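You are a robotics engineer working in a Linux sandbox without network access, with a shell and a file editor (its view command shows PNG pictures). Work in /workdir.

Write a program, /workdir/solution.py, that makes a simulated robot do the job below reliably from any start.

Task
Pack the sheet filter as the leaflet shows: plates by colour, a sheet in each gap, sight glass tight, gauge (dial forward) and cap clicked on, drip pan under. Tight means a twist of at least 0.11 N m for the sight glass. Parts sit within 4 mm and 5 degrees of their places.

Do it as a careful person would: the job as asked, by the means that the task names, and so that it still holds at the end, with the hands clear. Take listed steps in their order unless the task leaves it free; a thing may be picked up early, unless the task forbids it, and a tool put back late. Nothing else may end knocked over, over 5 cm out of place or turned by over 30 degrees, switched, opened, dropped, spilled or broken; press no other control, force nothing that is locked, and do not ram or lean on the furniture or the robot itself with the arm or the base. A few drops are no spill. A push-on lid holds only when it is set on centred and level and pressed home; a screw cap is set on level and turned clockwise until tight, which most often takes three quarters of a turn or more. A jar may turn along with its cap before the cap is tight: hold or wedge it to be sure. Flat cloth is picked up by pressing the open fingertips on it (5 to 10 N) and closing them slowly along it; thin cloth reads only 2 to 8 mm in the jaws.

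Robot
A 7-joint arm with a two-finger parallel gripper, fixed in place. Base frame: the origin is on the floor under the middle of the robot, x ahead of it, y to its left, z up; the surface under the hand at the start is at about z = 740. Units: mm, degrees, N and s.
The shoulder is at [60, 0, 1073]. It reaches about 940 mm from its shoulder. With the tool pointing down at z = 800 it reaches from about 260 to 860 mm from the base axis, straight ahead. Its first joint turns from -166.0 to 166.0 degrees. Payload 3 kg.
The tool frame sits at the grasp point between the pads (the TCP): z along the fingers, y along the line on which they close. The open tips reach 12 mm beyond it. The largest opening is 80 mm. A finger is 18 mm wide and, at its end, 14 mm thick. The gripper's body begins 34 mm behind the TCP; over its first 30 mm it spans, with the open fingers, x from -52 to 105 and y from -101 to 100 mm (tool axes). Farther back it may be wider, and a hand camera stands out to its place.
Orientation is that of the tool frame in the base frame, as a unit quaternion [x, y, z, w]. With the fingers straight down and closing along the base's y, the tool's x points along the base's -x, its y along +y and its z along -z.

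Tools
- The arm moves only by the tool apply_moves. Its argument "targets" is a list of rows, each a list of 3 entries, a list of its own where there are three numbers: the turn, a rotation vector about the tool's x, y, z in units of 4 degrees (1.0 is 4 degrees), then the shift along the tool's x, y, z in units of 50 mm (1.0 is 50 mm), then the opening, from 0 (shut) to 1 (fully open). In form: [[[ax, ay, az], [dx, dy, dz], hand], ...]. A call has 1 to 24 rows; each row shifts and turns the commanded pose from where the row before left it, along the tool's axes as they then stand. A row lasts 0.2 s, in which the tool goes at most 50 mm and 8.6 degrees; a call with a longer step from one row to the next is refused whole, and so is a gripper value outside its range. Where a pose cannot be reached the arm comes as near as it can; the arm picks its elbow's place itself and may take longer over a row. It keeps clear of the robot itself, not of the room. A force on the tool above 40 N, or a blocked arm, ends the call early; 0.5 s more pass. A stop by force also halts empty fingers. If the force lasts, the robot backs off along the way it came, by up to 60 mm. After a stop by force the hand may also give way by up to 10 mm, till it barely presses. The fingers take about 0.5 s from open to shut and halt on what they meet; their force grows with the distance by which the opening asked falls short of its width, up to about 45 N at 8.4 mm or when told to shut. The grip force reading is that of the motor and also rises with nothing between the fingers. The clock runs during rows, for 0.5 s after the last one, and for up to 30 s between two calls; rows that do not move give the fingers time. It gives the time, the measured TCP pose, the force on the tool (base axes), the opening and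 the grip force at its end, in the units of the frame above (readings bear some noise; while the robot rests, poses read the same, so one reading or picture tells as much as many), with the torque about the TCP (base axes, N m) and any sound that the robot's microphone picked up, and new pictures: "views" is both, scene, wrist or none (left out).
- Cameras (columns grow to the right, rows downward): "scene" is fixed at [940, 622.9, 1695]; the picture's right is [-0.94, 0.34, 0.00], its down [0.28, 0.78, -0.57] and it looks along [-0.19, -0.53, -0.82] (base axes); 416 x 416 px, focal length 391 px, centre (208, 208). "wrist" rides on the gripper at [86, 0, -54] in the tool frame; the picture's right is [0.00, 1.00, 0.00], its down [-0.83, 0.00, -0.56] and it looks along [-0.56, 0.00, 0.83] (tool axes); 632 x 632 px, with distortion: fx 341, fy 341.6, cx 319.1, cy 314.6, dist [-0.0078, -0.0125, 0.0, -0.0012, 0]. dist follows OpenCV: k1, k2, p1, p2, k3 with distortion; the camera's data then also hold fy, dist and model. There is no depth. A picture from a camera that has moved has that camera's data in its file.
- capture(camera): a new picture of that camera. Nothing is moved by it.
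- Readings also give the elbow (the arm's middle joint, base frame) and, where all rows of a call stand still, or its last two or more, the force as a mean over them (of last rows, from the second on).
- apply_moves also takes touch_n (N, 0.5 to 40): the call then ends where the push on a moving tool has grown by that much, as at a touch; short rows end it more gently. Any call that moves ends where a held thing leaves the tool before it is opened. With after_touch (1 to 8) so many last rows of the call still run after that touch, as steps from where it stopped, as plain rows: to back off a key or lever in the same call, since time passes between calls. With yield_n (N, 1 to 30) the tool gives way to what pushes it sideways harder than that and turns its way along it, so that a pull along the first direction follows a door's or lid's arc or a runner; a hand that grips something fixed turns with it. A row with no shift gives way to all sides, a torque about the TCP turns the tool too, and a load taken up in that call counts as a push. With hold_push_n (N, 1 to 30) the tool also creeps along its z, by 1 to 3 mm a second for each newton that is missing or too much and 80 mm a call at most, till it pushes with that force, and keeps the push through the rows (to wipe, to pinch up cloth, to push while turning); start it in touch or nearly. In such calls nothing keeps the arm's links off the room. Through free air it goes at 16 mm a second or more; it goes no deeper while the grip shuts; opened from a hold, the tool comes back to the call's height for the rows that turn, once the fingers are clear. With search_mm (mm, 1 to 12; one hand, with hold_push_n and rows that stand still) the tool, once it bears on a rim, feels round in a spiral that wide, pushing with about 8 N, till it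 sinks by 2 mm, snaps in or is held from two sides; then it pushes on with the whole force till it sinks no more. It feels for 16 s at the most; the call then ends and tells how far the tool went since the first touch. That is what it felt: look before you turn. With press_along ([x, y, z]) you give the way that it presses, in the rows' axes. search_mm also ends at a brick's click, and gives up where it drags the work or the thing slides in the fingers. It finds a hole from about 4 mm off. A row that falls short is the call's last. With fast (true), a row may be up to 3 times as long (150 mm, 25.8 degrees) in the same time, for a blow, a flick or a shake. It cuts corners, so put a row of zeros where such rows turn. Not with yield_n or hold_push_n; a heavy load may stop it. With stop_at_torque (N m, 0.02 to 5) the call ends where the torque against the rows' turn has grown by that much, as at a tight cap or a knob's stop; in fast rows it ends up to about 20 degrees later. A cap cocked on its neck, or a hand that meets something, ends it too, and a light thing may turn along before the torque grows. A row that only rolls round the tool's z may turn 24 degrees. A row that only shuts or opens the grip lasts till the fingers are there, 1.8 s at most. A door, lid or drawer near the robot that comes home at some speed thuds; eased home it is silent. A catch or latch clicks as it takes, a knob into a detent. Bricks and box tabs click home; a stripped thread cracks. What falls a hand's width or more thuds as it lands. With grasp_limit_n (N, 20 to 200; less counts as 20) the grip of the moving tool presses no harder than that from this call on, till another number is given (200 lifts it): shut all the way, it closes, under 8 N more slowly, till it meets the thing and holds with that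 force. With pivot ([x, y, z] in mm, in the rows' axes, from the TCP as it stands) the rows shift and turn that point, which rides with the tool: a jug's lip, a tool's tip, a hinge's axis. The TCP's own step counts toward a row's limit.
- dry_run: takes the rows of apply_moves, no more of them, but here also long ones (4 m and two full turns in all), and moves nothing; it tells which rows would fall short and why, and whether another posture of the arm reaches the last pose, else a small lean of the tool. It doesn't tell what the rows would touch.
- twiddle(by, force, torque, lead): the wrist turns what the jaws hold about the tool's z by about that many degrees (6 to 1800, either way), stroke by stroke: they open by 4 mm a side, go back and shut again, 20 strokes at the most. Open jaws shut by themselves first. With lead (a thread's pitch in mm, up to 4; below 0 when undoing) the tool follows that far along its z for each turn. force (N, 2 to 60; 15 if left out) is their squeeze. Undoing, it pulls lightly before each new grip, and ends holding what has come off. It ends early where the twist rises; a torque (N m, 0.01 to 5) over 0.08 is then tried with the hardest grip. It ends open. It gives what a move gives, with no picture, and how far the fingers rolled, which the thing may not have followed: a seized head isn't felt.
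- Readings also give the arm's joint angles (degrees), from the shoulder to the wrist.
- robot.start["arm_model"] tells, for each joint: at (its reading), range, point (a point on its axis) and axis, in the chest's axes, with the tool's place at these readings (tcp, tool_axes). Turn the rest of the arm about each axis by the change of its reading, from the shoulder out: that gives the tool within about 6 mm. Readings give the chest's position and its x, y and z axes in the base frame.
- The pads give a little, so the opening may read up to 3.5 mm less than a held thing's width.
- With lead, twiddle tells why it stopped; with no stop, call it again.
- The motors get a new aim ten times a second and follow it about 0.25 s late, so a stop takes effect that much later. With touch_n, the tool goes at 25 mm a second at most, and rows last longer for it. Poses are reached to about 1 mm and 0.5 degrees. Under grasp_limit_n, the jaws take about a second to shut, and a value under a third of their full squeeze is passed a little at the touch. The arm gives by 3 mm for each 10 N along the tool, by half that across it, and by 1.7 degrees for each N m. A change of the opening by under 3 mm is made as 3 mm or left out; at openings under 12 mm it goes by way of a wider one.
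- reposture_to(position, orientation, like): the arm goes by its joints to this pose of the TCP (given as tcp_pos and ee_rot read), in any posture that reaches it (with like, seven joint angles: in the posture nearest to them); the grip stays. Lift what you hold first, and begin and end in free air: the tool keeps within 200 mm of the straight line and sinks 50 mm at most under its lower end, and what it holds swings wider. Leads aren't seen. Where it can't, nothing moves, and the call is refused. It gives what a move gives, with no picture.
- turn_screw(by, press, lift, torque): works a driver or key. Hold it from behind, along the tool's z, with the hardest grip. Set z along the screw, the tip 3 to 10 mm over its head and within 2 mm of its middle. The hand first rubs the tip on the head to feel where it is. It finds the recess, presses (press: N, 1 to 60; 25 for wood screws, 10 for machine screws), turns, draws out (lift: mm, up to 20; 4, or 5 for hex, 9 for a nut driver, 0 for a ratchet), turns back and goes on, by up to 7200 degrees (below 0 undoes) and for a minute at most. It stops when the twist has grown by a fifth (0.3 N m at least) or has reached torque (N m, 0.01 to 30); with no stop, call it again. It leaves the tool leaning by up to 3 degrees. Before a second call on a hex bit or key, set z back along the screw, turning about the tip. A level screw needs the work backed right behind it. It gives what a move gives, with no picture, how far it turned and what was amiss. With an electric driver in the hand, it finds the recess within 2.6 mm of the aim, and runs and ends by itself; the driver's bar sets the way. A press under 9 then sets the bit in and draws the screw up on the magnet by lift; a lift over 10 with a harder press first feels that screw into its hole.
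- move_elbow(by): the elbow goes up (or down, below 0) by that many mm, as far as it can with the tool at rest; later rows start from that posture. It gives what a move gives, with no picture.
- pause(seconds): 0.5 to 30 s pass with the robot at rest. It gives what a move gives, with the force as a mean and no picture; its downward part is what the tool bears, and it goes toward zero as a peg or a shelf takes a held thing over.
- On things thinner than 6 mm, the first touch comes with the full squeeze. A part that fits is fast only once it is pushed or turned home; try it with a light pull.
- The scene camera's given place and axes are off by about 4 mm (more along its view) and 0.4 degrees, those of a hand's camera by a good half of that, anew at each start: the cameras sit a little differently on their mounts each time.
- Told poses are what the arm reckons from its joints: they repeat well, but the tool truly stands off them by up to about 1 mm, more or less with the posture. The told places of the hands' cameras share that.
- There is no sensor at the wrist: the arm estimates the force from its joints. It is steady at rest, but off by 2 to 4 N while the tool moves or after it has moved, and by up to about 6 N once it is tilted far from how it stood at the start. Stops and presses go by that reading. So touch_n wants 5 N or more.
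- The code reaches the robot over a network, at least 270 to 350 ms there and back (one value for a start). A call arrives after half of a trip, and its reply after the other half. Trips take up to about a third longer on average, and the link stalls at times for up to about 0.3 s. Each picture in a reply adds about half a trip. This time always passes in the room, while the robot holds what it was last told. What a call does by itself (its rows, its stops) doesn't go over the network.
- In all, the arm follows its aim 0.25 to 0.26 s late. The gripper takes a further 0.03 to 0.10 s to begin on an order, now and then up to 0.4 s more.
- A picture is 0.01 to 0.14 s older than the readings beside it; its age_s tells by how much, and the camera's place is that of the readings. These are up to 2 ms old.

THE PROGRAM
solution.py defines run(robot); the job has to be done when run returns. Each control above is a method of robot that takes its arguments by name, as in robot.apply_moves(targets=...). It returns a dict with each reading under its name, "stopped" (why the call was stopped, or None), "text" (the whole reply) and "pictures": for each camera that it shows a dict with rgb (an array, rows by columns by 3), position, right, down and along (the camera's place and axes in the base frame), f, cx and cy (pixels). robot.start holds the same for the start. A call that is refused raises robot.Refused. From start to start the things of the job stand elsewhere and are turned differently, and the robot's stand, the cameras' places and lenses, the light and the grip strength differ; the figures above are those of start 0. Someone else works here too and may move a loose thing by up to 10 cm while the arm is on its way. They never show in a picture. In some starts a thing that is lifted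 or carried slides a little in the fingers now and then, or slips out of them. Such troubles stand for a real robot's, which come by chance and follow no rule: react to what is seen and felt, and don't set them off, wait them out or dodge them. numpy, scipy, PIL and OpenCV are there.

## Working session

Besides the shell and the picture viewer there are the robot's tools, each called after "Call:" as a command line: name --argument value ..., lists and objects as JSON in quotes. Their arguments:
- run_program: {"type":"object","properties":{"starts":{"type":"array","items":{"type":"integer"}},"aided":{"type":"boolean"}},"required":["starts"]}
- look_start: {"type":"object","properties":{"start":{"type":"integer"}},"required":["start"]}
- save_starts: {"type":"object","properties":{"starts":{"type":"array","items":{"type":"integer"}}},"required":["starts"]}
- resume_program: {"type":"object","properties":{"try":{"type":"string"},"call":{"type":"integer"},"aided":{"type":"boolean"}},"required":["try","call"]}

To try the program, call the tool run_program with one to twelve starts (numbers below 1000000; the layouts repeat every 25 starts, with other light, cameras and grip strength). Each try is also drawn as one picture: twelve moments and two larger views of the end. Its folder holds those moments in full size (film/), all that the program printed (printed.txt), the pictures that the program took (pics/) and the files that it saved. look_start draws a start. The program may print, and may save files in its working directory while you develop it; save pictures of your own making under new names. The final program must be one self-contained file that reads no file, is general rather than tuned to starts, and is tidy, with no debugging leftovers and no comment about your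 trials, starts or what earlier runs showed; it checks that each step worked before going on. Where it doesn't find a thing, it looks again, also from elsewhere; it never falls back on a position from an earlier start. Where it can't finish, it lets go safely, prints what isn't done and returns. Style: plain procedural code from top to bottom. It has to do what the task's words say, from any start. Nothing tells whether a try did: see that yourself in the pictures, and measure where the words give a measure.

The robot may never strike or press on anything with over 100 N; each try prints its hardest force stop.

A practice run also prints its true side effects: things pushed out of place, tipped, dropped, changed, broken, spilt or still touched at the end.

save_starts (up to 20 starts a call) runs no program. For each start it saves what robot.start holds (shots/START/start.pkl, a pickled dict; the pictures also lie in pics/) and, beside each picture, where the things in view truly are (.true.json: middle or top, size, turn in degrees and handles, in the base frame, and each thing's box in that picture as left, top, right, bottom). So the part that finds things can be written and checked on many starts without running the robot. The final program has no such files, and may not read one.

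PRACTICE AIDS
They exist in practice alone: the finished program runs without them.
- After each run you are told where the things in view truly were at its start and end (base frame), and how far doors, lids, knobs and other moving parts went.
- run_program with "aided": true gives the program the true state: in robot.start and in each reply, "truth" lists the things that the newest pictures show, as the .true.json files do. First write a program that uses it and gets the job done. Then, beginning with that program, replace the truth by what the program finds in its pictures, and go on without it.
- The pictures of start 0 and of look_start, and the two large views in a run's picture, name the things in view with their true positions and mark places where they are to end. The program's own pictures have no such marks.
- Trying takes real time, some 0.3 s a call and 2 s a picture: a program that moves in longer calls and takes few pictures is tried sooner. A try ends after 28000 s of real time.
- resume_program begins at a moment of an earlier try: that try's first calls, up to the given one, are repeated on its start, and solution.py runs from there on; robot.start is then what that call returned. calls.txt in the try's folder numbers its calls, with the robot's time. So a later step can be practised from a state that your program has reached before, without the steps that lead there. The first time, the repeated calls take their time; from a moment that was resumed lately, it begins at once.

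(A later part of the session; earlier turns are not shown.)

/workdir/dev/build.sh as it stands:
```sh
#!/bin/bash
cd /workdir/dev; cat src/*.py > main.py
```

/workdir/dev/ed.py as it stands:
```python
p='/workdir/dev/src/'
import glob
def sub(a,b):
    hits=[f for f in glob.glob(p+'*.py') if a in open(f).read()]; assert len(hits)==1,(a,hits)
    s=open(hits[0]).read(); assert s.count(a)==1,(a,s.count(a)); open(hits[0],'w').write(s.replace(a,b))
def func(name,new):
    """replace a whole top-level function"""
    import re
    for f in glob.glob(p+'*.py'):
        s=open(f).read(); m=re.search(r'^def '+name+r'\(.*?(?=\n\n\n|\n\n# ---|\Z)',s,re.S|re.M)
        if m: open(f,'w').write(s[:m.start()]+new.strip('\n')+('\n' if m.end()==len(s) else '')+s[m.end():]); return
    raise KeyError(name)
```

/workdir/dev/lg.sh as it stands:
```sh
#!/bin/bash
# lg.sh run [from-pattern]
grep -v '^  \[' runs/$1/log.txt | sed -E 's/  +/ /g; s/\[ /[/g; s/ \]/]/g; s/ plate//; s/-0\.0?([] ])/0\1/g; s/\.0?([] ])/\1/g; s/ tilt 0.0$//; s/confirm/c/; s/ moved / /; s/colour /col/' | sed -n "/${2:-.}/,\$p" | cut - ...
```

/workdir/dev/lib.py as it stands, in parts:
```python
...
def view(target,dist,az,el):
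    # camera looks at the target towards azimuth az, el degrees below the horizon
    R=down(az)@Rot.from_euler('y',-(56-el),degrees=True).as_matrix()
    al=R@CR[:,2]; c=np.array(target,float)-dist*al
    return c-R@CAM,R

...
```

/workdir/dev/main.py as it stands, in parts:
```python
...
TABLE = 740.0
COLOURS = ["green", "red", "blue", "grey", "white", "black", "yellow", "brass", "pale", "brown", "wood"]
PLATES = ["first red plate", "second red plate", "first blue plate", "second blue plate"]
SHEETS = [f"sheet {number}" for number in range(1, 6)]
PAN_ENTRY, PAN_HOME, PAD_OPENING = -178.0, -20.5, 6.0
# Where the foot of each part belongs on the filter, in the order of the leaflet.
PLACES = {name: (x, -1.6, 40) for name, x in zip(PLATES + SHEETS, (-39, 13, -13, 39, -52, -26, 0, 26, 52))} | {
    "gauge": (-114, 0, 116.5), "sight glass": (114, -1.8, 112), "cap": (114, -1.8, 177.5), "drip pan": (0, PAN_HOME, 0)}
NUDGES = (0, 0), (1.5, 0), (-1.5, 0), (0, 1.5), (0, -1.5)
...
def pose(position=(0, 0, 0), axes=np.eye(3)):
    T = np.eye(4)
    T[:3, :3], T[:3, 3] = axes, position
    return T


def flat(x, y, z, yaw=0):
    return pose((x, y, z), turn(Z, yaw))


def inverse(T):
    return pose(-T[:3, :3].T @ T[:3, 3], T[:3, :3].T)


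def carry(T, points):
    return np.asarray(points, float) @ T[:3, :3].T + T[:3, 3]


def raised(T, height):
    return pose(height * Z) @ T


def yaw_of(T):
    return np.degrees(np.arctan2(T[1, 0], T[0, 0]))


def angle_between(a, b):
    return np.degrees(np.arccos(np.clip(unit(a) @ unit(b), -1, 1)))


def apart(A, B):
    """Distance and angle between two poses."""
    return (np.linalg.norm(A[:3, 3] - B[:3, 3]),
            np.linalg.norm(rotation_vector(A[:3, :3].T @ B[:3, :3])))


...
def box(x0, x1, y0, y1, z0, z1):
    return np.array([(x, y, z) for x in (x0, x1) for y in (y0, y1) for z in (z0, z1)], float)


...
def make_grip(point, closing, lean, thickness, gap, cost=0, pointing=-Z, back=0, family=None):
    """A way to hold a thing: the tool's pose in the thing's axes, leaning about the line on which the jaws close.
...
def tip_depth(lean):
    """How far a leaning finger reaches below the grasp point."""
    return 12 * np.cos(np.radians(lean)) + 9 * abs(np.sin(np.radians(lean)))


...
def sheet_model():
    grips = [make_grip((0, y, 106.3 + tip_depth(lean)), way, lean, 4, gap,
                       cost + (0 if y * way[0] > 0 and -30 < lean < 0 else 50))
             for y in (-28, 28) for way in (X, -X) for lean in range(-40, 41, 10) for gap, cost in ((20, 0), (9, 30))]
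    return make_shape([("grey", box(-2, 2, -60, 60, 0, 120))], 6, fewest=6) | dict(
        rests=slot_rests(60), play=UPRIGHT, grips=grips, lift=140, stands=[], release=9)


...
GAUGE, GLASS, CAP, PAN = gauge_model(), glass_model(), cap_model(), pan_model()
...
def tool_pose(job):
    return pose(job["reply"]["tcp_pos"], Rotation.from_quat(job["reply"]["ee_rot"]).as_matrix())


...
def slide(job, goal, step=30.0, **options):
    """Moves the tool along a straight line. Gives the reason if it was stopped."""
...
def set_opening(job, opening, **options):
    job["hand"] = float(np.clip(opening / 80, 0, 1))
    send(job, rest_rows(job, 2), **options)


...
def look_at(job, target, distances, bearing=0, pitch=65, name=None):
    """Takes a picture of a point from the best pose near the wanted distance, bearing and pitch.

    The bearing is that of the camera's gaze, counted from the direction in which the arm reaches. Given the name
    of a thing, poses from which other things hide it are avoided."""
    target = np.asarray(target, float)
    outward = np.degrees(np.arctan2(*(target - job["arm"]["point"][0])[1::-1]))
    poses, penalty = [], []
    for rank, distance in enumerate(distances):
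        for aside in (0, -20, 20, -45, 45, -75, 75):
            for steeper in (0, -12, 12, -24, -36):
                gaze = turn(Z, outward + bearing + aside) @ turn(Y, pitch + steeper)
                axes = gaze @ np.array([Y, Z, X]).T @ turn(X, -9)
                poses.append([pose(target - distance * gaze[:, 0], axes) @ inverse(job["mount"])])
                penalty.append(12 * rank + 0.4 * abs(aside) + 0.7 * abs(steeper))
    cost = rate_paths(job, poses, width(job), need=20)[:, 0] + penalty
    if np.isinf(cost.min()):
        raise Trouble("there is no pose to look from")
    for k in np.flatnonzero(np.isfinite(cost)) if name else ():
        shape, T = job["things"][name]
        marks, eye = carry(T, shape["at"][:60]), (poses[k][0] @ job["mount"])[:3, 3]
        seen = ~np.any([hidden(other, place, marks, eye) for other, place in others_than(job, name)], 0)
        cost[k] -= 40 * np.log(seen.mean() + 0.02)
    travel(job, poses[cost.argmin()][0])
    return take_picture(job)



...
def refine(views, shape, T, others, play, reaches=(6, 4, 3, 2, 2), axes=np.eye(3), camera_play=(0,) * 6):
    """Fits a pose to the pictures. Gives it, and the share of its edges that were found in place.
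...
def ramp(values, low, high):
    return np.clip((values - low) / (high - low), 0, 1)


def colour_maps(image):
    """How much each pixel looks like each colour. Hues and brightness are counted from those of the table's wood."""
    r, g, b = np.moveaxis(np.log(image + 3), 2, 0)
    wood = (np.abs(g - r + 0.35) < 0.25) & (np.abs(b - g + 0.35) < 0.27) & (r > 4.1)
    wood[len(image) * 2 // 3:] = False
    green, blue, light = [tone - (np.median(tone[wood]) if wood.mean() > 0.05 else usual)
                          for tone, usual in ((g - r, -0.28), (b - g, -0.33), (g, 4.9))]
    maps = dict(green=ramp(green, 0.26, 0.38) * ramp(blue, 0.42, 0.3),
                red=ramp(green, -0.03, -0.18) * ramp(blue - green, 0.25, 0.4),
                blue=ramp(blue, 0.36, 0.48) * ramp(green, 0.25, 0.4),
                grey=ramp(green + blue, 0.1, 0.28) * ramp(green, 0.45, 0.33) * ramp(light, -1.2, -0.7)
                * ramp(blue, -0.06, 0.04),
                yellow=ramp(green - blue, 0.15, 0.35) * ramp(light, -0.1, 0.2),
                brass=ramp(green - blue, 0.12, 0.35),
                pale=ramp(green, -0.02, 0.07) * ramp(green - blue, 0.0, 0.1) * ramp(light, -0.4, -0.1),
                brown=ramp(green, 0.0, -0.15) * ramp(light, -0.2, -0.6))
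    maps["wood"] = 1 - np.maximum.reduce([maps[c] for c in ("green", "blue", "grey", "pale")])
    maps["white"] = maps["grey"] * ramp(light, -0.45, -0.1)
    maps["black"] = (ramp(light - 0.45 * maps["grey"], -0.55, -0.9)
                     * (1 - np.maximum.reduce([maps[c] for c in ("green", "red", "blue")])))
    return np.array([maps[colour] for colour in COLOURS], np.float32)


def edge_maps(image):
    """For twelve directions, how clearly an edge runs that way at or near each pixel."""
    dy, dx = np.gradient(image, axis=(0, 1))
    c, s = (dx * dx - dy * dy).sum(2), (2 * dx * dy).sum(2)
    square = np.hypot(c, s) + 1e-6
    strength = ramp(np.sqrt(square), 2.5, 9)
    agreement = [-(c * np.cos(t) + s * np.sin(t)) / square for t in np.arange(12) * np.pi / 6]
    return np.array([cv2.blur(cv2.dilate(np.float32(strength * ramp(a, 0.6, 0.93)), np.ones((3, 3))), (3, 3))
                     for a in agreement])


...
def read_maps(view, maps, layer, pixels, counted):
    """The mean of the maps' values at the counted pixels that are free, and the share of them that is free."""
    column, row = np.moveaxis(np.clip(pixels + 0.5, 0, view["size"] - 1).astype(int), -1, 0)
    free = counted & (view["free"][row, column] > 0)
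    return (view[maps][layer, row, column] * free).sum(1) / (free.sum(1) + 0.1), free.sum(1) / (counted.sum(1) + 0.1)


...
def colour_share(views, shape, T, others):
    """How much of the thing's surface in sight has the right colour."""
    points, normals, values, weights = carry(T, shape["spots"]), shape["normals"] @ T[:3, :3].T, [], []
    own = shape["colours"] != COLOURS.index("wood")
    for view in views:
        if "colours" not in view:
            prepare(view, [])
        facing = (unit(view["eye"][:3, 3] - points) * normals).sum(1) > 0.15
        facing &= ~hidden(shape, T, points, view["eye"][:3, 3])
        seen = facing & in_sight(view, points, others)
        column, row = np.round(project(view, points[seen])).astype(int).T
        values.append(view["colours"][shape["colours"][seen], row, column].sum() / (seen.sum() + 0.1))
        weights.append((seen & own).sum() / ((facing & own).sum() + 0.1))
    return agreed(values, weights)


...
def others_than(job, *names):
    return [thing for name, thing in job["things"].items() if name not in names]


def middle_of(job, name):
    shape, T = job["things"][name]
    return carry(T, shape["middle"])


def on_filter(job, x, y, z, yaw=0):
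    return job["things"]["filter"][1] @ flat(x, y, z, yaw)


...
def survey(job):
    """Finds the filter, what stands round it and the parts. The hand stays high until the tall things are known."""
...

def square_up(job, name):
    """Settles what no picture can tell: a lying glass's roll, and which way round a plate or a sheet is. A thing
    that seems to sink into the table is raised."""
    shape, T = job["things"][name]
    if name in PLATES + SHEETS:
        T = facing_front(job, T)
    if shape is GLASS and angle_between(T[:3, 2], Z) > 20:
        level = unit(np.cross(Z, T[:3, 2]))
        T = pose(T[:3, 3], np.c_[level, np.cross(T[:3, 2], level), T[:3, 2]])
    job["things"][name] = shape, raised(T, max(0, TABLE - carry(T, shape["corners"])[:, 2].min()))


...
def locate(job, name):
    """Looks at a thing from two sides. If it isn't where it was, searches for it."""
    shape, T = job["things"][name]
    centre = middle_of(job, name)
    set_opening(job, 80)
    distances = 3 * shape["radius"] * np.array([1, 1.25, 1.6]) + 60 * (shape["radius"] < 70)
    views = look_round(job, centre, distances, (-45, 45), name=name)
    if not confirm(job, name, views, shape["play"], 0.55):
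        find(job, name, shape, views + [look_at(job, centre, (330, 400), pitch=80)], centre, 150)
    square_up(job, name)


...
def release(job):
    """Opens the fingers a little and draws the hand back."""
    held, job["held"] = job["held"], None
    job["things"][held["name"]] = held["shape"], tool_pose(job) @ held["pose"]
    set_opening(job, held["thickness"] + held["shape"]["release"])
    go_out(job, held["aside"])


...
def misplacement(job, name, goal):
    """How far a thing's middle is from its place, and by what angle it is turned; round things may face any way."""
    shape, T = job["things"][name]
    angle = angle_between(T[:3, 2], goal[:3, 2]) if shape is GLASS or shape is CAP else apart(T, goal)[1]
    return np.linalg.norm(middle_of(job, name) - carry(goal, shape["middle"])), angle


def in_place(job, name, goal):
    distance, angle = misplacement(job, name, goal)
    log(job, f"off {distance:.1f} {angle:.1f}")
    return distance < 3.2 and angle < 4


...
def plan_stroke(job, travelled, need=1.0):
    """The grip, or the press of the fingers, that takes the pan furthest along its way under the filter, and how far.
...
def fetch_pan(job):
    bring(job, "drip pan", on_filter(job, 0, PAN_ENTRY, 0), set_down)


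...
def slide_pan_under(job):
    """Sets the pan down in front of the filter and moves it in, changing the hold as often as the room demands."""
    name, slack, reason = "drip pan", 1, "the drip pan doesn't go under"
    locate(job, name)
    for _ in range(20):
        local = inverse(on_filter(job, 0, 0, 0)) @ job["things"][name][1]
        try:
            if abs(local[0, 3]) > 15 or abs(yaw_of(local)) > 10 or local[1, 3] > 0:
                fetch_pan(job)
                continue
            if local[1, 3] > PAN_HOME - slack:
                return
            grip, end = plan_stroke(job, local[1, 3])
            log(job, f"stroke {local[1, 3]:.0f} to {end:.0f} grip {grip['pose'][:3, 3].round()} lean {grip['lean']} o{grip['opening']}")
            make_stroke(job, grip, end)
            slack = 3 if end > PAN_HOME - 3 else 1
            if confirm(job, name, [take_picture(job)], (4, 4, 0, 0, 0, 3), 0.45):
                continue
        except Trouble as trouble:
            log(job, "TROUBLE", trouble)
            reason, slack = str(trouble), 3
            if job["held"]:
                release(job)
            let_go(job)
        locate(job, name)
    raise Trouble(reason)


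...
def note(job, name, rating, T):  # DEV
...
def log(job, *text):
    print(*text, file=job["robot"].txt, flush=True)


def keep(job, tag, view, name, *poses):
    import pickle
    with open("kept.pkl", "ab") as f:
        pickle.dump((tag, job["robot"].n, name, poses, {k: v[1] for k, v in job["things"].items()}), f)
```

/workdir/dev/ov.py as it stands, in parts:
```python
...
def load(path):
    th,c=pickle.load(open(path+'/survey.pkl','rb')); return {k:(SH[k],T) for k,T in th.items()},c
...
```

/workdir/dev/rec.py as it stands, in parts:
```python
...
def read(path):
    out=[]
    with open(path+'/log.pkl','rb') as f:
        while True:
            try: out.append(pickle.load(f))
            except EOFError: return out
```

```bash
cd /workdir/dev; cat > /tmp/e2.py <<'EOF'
from ed import *
sub('''    return np.array([maps[colour] for colour in COLOURS], np.float32)''','''    return as_bytes([maps[colour] for colour in COLOURS])''')
sub('''    return np.array([cv2.blur(cv2.dilate(np.float32(strength * ramp(a, 0.6, 0.93)), np.ones((3, 3))), (3, 3))
                     for a in agreement])''','''    return as_bytes(cv2.blur(cv2.dilate(np.float32(strength * ramp(a, 0.6, 0.93)), np.ones((3, 3))), (3, 3))
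                    for a in agreement)''')
sub('''    agreement = [-(c * np.cos(t) + s * np.sin(t)) / square for t in np.arange(12) * np.pi / 6]''','''    agreement = (-(c * np.cos(t) + s * np.sin(t)) / square for t in np.arange(12) * np.pi / 6)''')
sub('''def colour_maps(image):''','''def as_bytes(maps):
    return np.array([np.uint8(255 * values + 0.5) for values in maps])


def colour_maps(image):''')
sub('''    return (view[maps][layer, row, column] * free).sum(1) / (free.sum(1) + 0.1), free.sum(1) / (counted.sum(1) + 0.1)''',
'''    values = view[maps][layer, row, column] / 255
    return (values * free).sum(1) / (free.sum(1) + 0.1), free.sum(1) / (counted.sum(1) + 0.1)''')
sub('''row, column].sum() / (seen.sum() + 0.1))''','''row, column].sum() / 255 / (seen.sum() + 0.1))''')
func('confirm','''
def confirm(job, name, views, play, least, lags=()):
    """Whether the pictures show a thing about where it is thought to be, or lagging behind that along its own y.
    If so, its pose is brought up to date."""
    (shape, T), others = job["things"][name], others_than(job, name)
    seen, share = max((refine(views, shape, T @ flat(0, -lag, 0), others, play, (10, 7, 4, 3, 2))
                       for lag in (0, *lags)), key=lambda found: found[1])
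    note(job, f"confirm{len(views)} {name} moved {np.round(apart(seen, T), 1)} colour {colour_share(views, shape, seen, others):.2f}", share, seen)
    keep(job, "confirm", views[-1], name, seen, T)
    if share < least or name in PLATES and colour_share(views, shape, seen, others) < 0.3:
        return False
    job["things"][name] = shape, seen
    return True
''')
sub('''    shape, T = job["things"][name]
    centre = middle_of(job, name)
    set_opening(job, 80)''','''    square_up(job, name)
    shape, centre = job["things"][name][0], middle_of(job, name)
    set_opening(job, 80)''')
sub('''shape["play"], 0.55):''','''shape["play"], 0.55, PAN_LAGS if shape is PAN else ()):''')
sub('''    if shape is GLASS and angle_between(T[:3, 2], Z) > 20:''','''    if shape is PAN:
        T = flat(*T[:2, 3], TABLE, yaw_of(T))
    if shape is GLASS and angle_between(T[:3, 2], Z) > 20:''')
sub('''PAN_ENTRY, PAN_HOME, PAD_OPENING = -178.0, -20.5, 6.0''','''PAN_ENTRY, PAN_HOME, PAN_LAGS, PAD_OPENING = -178.0, -20.5, range(-15, 100, 6), 6.0''')
func('in_place','''
def pan_on_its_way(job):
    """Whether the pan stands in line with the gap under the filter. Once it is well inside, the gap guides it."""
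    local = inverse(on_filter(job, 0, 0, 0)) @ job["things"]["drip pan"][1]
    limit = 15 if local[1, 3] > -135 else 6
    return PAN_ENTRY - 8 < local[1, 3] < 0 and abs(local[0, 3]) < limit and abs(yaw_of(local)) < 0.7 * limit


def in_place(job, name, goal):
    distance, angle = misplacement(job, name, goal)
    log(job, f"off {distance:.1f} {angle:.1f}")
    return pan_on_its_way(job) if name == "drip pan" else distance < 3.2 and angle < 4
''')
sub('''        local = inverse(on_filter(job, 0, 0, 0)) @ job["things"][name][1]
        try:
            if abs(local[0, 3]) > 15 or abs(yaw_of(local)) > 10 or local[1, 3] > 0:
                fetch_pan(job)
                continue
            if local[1, 3] > PAN_HOME - slack:
                return
            grip, end = plan_stroke(job, local[1, 3])
            log(job, f"stroke {local[1, 3]:.0f} to''','''        travelled = (inverse(on_filter(job, 0, 0, 0)) @ job["things"][name][1])[1, 3]
        try:
            if not pan_on_its_way(job):
                fetch_pan(job)
                continue
            if travelled > PAN_HOME - slack:
                return
            grip, end = plan_stroke(job, travelled)
            log(job, f"stroke {travelled:.0f} to''')
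sub('''(4, 4, 0, 0, 0, 3), 0.45):''','''(4, 4, 0, 0, 0, 3), 0.55, PAN_LAGS):''')
EOF
PYTHONPATH=. python3 /tmp/e2.py; ./build.sh; cd /workdir; python3 dev/sm.py 026 900; grep -h "drip pan moved" runs/026_start{52,58,59,60,38,40}/log.txt | awk '{print $1,$(NF-9),$(NF-8),$(NF-7),$(NF-6),$(NF-5)}' | head -0; for s in 52 58 59 60 38 40; do dev/lg.sh 026_start$s "^stroke" | grep -A2 '^stroke' | grep -v '^--' | cut -c1-75 | paste -sd'|' | sed 's/drip pan//g' | cut -c1-700; done
```

```text
## 026_start37 STOP sheet 5  [172] stopped in row 1: the force on the tool passed its limit at 40 N (the readings are from after the stop); the c; TROUBLE the arm ran into something (stopped in row 1: the force on the tool passed its limit at 40 N (the readings are from after the stop);; stroke -178 to -119 grip [-50 -2617] lean 4 o22; stroke -118 to -47 grip [0 -8641] lean 4 o60; room: drag; 1 drip pan mv3.9 col0.77 sh0.44; 2 drip pan mv0.9 col0.33 sh0.35; plan drip pan: direct inf best 158 of 33 here 2 there 64; 1 drip pan mv1.9 col0.58 sh0.39; TROUBLE the drip pan is not where it was; 2 drip pan mv2.0 col0.84 sh0.46; drip pan 0.36; drip pan off 111.3 24.5; plan drip pan: direct inf best 178 of 33 here 1 there 64; 1 drip pan mv1.7 col0.57 sh0.3; TROUBLE the drip pan is not where it was; 2 drip pan mv3.6 col0.86 sh0.41; drip pan off 113.4 0.0; plan drip pan: direct inf best 125 of 33 here 2 there 64; 
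## 026_start38 cap 0.35; 2 gauge mv4.3 col0.86 sh0.52; 2 sight glass mv5.1 col0.63 sh0.75; plan sight glass: direct inf best 194 of 109 here 11 there 1; plan sight glass: direct inf best 121 of 55 here 13 there 1; 1 sight glass mv2.2 col0.59 sh0.54; hand sight glass 0.88 -4 -0.1 3.3 -0 0.1 -0; stroke -178 to -44 grip [0 -8118] lean 0 o36; stroke -43 to -20 grip [0 -8121] lean 30 o36
## 026_start40 hand sheet 3 0.95 -0.4 0.2 2.7 0 2.7 0; 1 sight glass mv0.4 col0.67 sh0.52; hand drip pan 0.81 -0.4 0.2 5 0.1 0 -0.1; stroke -178 to -130 grip [50 -5 17] lean 4 o22; stroke -131 to -41 grip [-12 -9241] lean 4 o60; room: drag; stroke -43 to -20 grip [ 0 -101 19] lean 90 o0; 1 drip pan mv2.3 col0.54 sh0.53
## 026_start52 gauge 0.27; hand sheet 4 0.98 -0.3 -0 2 -0.1 2.4 0; sheet 4 set down left 4.9; sheet 4 off 3.5 0.3; hand gauge 0.86 1.1 0 0.2 -0.1 -2.6 0; 2 sight glass mv3.0 col0.64 sh0.35; plan sight glass: direct inf best 201 of 109 here 14 there 1; hand sight glass 0.87 -0.4 0 0.1 0 2.3 0; plan sight glass: direct inf best 132 of 55 here 17 there 1;    refused reposture_to it found no way there; nothing moved; hand drip pan 0.81 1.4 0 1.3 0.2 7.8 0; stroke -178 to -65 grip [0 -8119] lean 10 o36; stroke -65 to -23 grip [0 -8120] lean 20 o36; stroke -24 to -20 grip [ 0 -103 30] lean 220 o0
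## 026_start53 
## 026_start58 cap 0.34; hand gauge 0.43 0.5 0.2 -0.4 1 -0 -0.4; 1 gauge mv1.4 col0.66 sh0.5; gauge off 1.5 3.8; 2 sight glass mv5.6 col0.58 sh0.29; plan sight glass: direct inf best 253 of 109 here 3 there 1; hand sight glass 0.49 0 -0.2 0.2 -0 0.7 0.1; plan sight glass: direct inf best 130 of 55 here 12 there 1; hand sight glass 0.73 -4.9 -0.6 3.9 -0.1 -1.2 -0.2; 2 sight glass mv4.2 col0.68 sh0.7; stroke -178 to -107 grip [-25 -2115] lean 0 o60; room: drag; 1 drip pan mv0.5 col0.52 sh0.32; 2 drip pan mv2.8 col0.4 sh0.26; stroke -148 to -59 grip [-12 -8041] lean 8 o60; stroke -61 to -20 grip [ 0 -100 19] lean 60 o0
## 026_start59 cap 0.09;    refused reposture_to it found no way there; nothing moved;    refused reposture_to it found no way there; nothing moved; plan gauge: direct 157 best 157 of 193 here 174 there 319; hand gauge 0.47 -0.8 -0.1 0.3 -0.2 0 0.2; 1 gauge mv0.2 col0.66 sh0.54; plan sight glass: direct inf best 129 of 55 here 13 there 1; 2 cap mv0.9 col0.37 sh0.14; stroke -178 to -65 grip [0 -8119] lean 10 o36; stroke -65 to -23 grip [0 -8120] lean 20 o36; stroke -24 to -20 grip [ 0 -103 30] lean 220 o0
## 026_start60 1 drip pan mv0.8 col0.22 sh0.2; TROUBLE the drip pan is not where it was; 2 drip pan mv4.3 col0.17 sh0.3; drip pan off 292.7 2.4; stroke -178 to -98 grip [-50 -3318] lean 8 o22; stroke -98 to -35 grip [0 -8119] lean 10 o36; stroke -35 to -20 grip [ 0 -102 25] lean 140 o0
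stroke -178 to -65 grip [0 -81 19] lean 10 o36|c1  [0.7 0] col0.77 0.84 [0.4 -178.6 0] yaw 0|c1  [0.1 0.2] col0.71 0.80 [0.2 -65 -0.1] yaw 0 tilt 0.1|stroke -65 to -23 grip [0 -81 20] lean 20 o36|c1  [0.5 0.1] col0.51 0.86 [-0.2 -64.7 -0.1] yaw 0.1 tilt 0.1|c1  [0.8 0.1] col0.50 0.70 [-0.1 -24.1 0.6] yaw 0.1 tilt 0.3|stroke -24 to -20 grip [0 -103 30] lean 22 o0|c1  [0.4 0.1] col0.51 0.67 [-0.1 -23.8 0.6] yaw 0 tilt 0.3|c1  [0.7 0.3] col0.58 0.68 [0 -20.7 0.5] yaw -0.1 tilt 0.2
stroke -178 to -107 grip [-25 -21 15] lean 0 o6.0|room: drag [''] [0 71 0] lean 0|c1  [0.5 1.3] col0.52 0.32 [0.5 -105.4 0] yaw -1.3|stroke -148 to -59 grip [-12 -80 41] lean 8 o6.0|room: drag [''] [1 89 0] lean 8|c1  [1.3 0.1] col0.59 0.78 [-0.4 -60.5 0] yaw -1.4|stroke -61 to -20 grip [0 -100 19] lean 6 o0|c1  [0.5 0.1] col0.48 0.85 [-0.3 -61 0] yaw -1.3|c1  [1 0.9] col0.50 0.63 [1 -19.7 0.3] yaw -1 tilt 0.4
stroke -178 to -65 grip [0 -81 19] lean 10 o36|c1  [0.4 0.1] col0.76 0.74 [0 -177.5 0] yaw -0.4|c1  [0.7 0.5] col0.84 0.77 [-0.2 -64.6 -0.6] yaw 0.2 tilt 0.3|stroke -65 to -23 grip [0 -81 20] lean 20 o36|c1  [0.4 0.3] col0.46 0.87 [0.1 -64.3 -0.6] yaw 0 tilt 0.3|c1  [0.5 0.1] col0.54 0.73 [-0.2 -24.2 -0.1] yaw 0.2 tilt 0.2|stroke -24 to -20 grip [0 -103 30] lean 22 o0|c1  [0.7 0] col0.53 0.63 [-0.7 -24.5 -0.1] yaw 0.2 tilt 0.2|c1  [0.1 0.2] col0.53 0.65 [-0.3 -21.2 -0.1] yaw 0.3 tilt 0.3
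stroke -178 to -98 grip [-50 -33 18] lean 8 o22|c1  [0.9 0.3] col0.59 0.83 [-0.6 -177.3 0] yaw 0.3|c1  [0.6 0.1] col0.59 0.73 [-0.4 -97.6 0.2] yaw 0 tilt 0.2|stroke -98 to -35 grip [0 -81 19] lean 10 o36|c1  [0.7 0.3] col0.56 0.79 [-0.3 -98.3 0.2] yaw 0.4 tilt 0.2|c1  [0.5 0.3] col0.67 0.78 [0.5 -34.7 0] yaw -0.4 tilt 0.2|stroke -35 to -20 grip [0 -102 25] lean 14 o0|c1  [0.1 0] col0.55 0.70 [0.5 -34.8 0] yaw -0.4 tilt 0.2|c1  [0.7 0.1] col0.65 0.62 [0.9 -19.6 -0.6] yaw -0.3 tilt 0.3
stroke -178 to -44 grip [0 -81 18] lean 0 o36|c1  [0.6 0.2] col0.75 0.79 [1.000e-01 -1.786e+02 0.000e+00] yaw 0.2|c1  [0.3 0.1] col0.69 0.88 [-0.7 -43.2 -0.4] yaw 0.2 tilt 0.1|stroke -43 to -20 grip [0 -81 21] lean 30 o36|c1  [0.1 0.1] col0.43 0.77 [-0.6 -43.2 -0.4] yaw 0.3 tilt 0.1|c1  [0.6 0.3] col0.47 0.63 [-0.6 -20.7 -0.2] yaw 0.5 tilt 0.1
stroke -178 to -130 grip [50 -5 17] lean 4 o22|c1  [1 0] col0.64 0.84 [0.2 -178.9 0] yaw 0|c1  [0.3 0.1] col0.63 0.81 [-1.000e-01 -1.307e+02 -0.000e+00] yaw 0|stroke -131 to -41 grip [-12 -92 41] lean 4 o6.0|room: drag [''] [0 89 0] lean 4|c1  [2 0.1] col0.56 0.81 [0 -42.7 0] yaw 0.3 tilt 0.2|stroke -43 to -20 grip [0 -101 19] lean 9 o0|c1  [0.5 0.1] col0.53 0.68 [-0.3 -42.4 0] yaw 0.4 tilt 0.2|c1  [2.3 0.8] col0.54 0.53 [-1.3 -18.1 -0.9] yaw 1 tilt 0.3
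```

```bash
cd /workdir; grep -n -B12 -A8 "^  \[172\]" runs/026_start37/log.txt | cut -c1-260; echo; dev/lg.sh 026_start60 "plan drip" | head -12;  dev/lg.sh 026_start60 | grep "^drip pan"; grep -c . runs/026_start37/log.txt; grep -n "limit at 40" runs/026_start37/log.txt | cut -c1-60
```

```text
224-  [162] 370.6 apply n1  [359.8, -702.3, 899.6] F [-1.0, -0.4, 1.0] w 24.3 0.1 q [-66, 44, -1, 81, 4, 45, -13]
225-  [163] 372.9 apply n4 {'touch_n': 8} [361.9, -706.0, 870.0] F [-1.3, 0.2, 3.5] w 24.3 0.0 q [-66, 48, -1, 79, 4, 43, -13]
226-  [164] 374.7 apply n2  [361.8, -705.9, 870.0] F [-1.2, 0.1, 3.4] w 3.5 27.0 q [-66, 48, -1, 79, 4, 43, -13] mean force: [-1.23, 0.15, 3.47]
227-  [165] 377.3 apply n8  [362.0, -705.4, 1008.7] F [-1.1, -0.8, 1.0] w 3.5 27.3 q [-66, 38, -2, 75, 4, 57, -13]
228-  [166] 379.4 repos n0  [462.9, -550.4, 1096.7] F [-1.0, -0.1, 1.0] w 3.5 27.2 q [-54, 15, 0, 99, 1, 51, -3]
229-  [167] 381.5 repos n0  [495.3, -371.8, 1039.9] F [-0.5, -1.0, 0.2] w 3.5 26.9 q [-45, 2, 4, 124, -1, 44, 6]
230-  [168] capture wrist
231-in hand sheet 5 0.99 [ 0.1 -0.   0. ] [ 0.  -0.2 -0.1]
232-  [169] 383.8 apply n1  [495.3, -371.8, 1039.8] F [-0.4, -0.8, -0.1] w 3.5 27.1 q [-45, 2, 4, 124, -1, 44, 6]
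233-  [170] 385.0 apply n1  [495.5, -371.9, 1017.7] F [-0.3, -0.6, 3.4] w 3.5 27.2 q [-45, 3, 4, 126, -2, 41, 6]
234-  [171] 390.9 apply n12 {'touch_n': 8} [495.6, -372.3, 899.7] F [-1.2, -0.2, 4.5] w 3.5 27.5 q [-39, 15, -2, 130, -1, 25, 6]
235-set down left 0.0
236:  [172] 392.3 apply n2  [495.1, -371.9, 898.3] F [-1.5, 0.0, 3.6] w 13.5 0.0 q [-39, 15, -2, 130, -1, 25, 6] mean force: [-1.83, 0.35, 6.92] stops so far: 1, the hardest at 40 N stopped in row 1: the force on the tool passed its limit at 40 N (the readings
237-TROUBLE the arm ran into something (stopped in row 1: the force on the tool passed its limit at 40 N (the readings are from after the stop); the commanded pose is now the measured one)
238-  [173] 394.7 apply n4 {'touch_n': 15} [495.5, -371.8, 930.7] F [-0.5, 0.8, 0.1] w 13.5 0.1 q [-39, 12, -2, 130, -1, 29, 6] stops so far: 1, the hardest at 40 N
239-  [174] 396.6 apply n2  [495.4, -371.8, 930.4] F [-0.4, 0.7, 0.1] w 79.9 0.1 q [-39, 12, -2, 130, -1, 29, 6] mean force: [-0.4, 0.8, 0.15] stops so far: 1, the hardest at 40 N
240-  [175] 399.3 repos n0  [526.4, -401.3, 1016.2] F [-0.7, -1.5, -0.8] w 79.9 0.0 q [-40, 22, -1, 95, 0, 75, 0] stops so far: 1, the hardest at 40 N
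241-  [176] capture wrist
242-  [177] 402.7 repos n0  [492.7, -394.0, 1015.2] F [-0.1, -0.8, 1.0] w 79.9 0.0 q [-44, 10, 2, 115, 0, 56, -46] stops so far: 1, the hardest at 40 N
243-  [178] capture wrist
244-confirm2 sheet 5 moved [2.4 1.1] colour 0.66 0.94 [53.9 -1.4 39.9] yaw -0.0 tilt 0.9

plan drip pan: direct 42 best 42 of 1 here 290 there 140
c1 drip pan [0.8 0] col0.22 0.20 [240.3 -68.2 0] yaw 2.9
TROUBLE the drip pan is not where it was
c2 drip pan [4.3 0.5] col0.17 0.30 [243 -63.9 0] yaw 2.4
drip pan 0.86 [240.9 -11.8 0] yaw 2.4
off 292.7 2.4
plan drip pan: direct 49 best 49 of 1 here 251 there 140
c1 drip pan [0.3 0.1] col0.86 0.85 [241.2 -12 0] yaw 2.3
in hand drip pan 0.73 [-0.4 0.3 0.5] [0 0.2 -0.2]
set down left 0.0
c1 drip pan [0.8 0.2] col0.96 0.80 [0 -177.3 0.5] yaw 0.3 tilt 0.6
off 0.7 0.7
drip pan 0.68 [240.9 -67.8 0] yaw 2.9
drip pan 0.86 [240.9 -11.8 0] yaw 2.4
1074
236:  [172] 392.3 apply n2  [495.1, -371.9, 898.3] F [-1.5, 
237:TROUBLE the arm ran into something (stopped in row 1: th
464:  [346] 943.2 apply n1  [577.8, -527.9, 802.8] F [2.0, -
```

```bash
cd /workdir/dev; cat > /tmp/q1.py <<'EOF'
import sys,pickle; sys.path.insert(0,'/workdir/dev')
from main import *
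from rec import read
np.set_printoptions(suppress=True,precision=1,linewidth=200)
run='/workdir/runs/026_start37'
th,_=pickle.load(open(run+'/survey.pkl','rb')); F=th['filter']
L=read(run)
prev=None
for i,(n,k,r) in enumerate(L):
    if isinstance(r,dict) and 'tcp_pos' in r:
        if prev is not None and prev['grip_width']<8 and r['grip_width']>10 and i<200:
            T=inverse(F)@pose(prev['tcp_pos'],Rotation.from_quat(prev['ee_rot']).as_matrix())
            print(i,T[:3,3],T[:3,2].round(2).tolist(),'tip',carry(T,box(-9,9,-1,1,11,12))[:,2].min().round(1),np.array(prev['ft_force']),np.array(r['ft_force']),np.array(r['tcp_pos'])-prev['tcp_pos'])
        prev=r
print(L[172][2]['text'][:900])
EOF
python3 /tmp/q1.py
```

```text
45 [-38.8  -1.6 158.5] [-0.0, -0.0, -1.0] tip 146.5 [-1.9  0.3  3.3] [-1.2 -0.3  1. ] [0.  0.1 0. ]
61 [ 13.2  -1.9 158.6] [0.0, 0.0, -1.0] tip 146.6 [-1.6 -0.2  4.6] [-0.7 -1.   2.7] [ 0.   0.1 -0.1]
77 [-12.3  -1.9 158.8] [0.0, 0.0, -1.0] tip 146.8 [-1.2 -0.5  4. ] [-1.3 -0.8  0. ] [0. 0. 0.]
93 [ 39.3  -1.8 158.4] [0.0, 0.0, -1.0] tip 146.4 [-0.5 -0.6  5.6] [-0.4 -0.1  3. ] [ 0.   0.1 -0.1]
108 [-52.1  26.  159.7] [0.01, -0.17, -0.98] tip 146.3 [-0.8  0.2  3.7] [-0.1  0.3  2.1] [ 0.   0.1 -1.3]
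124 [-26.4  26.3 159.6] [-0.0, -0.17, -0.99] tip 146.2 [0.  1.2 5.7] [ 0.1 -0.3  2.5] [-0.2  0.  -1.4]
140 [ -0.   25.7 159.7] [0.0, -0.18, -0.98] tip 146.3 [-1.1  0.   5.1] [-1.  0.  2.] [-0.1  0.2 -1.4]
156 [ 26.   25.4 159.7] [0.0, -0.17, -0.98] tip 146.3 [-0.6  1.1  4.4] [0.8 0.5 3.9] [ 0.2  0.1 -1.5]
172 [ 52.1  25.7 159.7] [-0.0, -0.17, -0.98] tip 146.3 [-1.2 -0.2  4.5] [-1.5  0.   3.6] [-0.5  0.4 -1.4]
t: 392.3
tcp_pos: [495.1, -371.9, 898.3]
ee_rot: [0.383, 0.92, -0.034, 0.081]
ft_force: [-1.5, 0.0, 3.6]
mean force: [-1.83, 0.35, 6.92]
wrist_torque: [-0.03, -0.13, 0.05]
grip_width: 13.5
grasp_force: 0.0
joint angles: [-39.0, 15.4, -1.5, 129.9, -1.0, 24.6, 5.6]
elbow: [186.0, -104.0, 1356.0]
joints allow a turn about the tool's z of: [150.0, -250.0]
chest position: [0.0, 0.0, 1073.1]
chest axes: [[1.0, 0.0, 0.0], [0.0, 1.0, 0.0], [0.0, 0.0, 1.0]]
stops so far: 1, the hardest at 40 N
stopped in row 1: the force on the tool passed its limit at 40 N (the readings are from after the stop); the commanded pose is now the measured one
```

```bash
cd /workdir/dev; cat > /tmp/e3.py <<'EOF'
from ed import *
sub('''    """Opens the fingers a little and draws the hand back."""
    held, job["held"] = job["held"], None
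    job["things"][held["name"]] = held["shape"], tool_pose(job) @ held["pose"]
''','''    """Eases off, opens the fingers a little and draws the hand back."""
    held, job["held"] = job["held"], None
    job["things"][held["name"]] = held["shape"], tool_pose(job) @ held["pose"]
    slide(job, raised(job["aim"], np.clip((tool_pose(job) - job["aim"])[2, 3], 0, 1.5)))
''')
sub('make_grip((0, y, 106.3 + tip_depth(lean)), way, lean, 4, gap,','make_grip((0, y, 107 + tip_depth(lean)), way, lean, 4, gap,')
EOF
PYTHONPATH=. python3 /tmp/e3.py; ./build.sh; python3 -c "import main"
```

```text
(no output)
```

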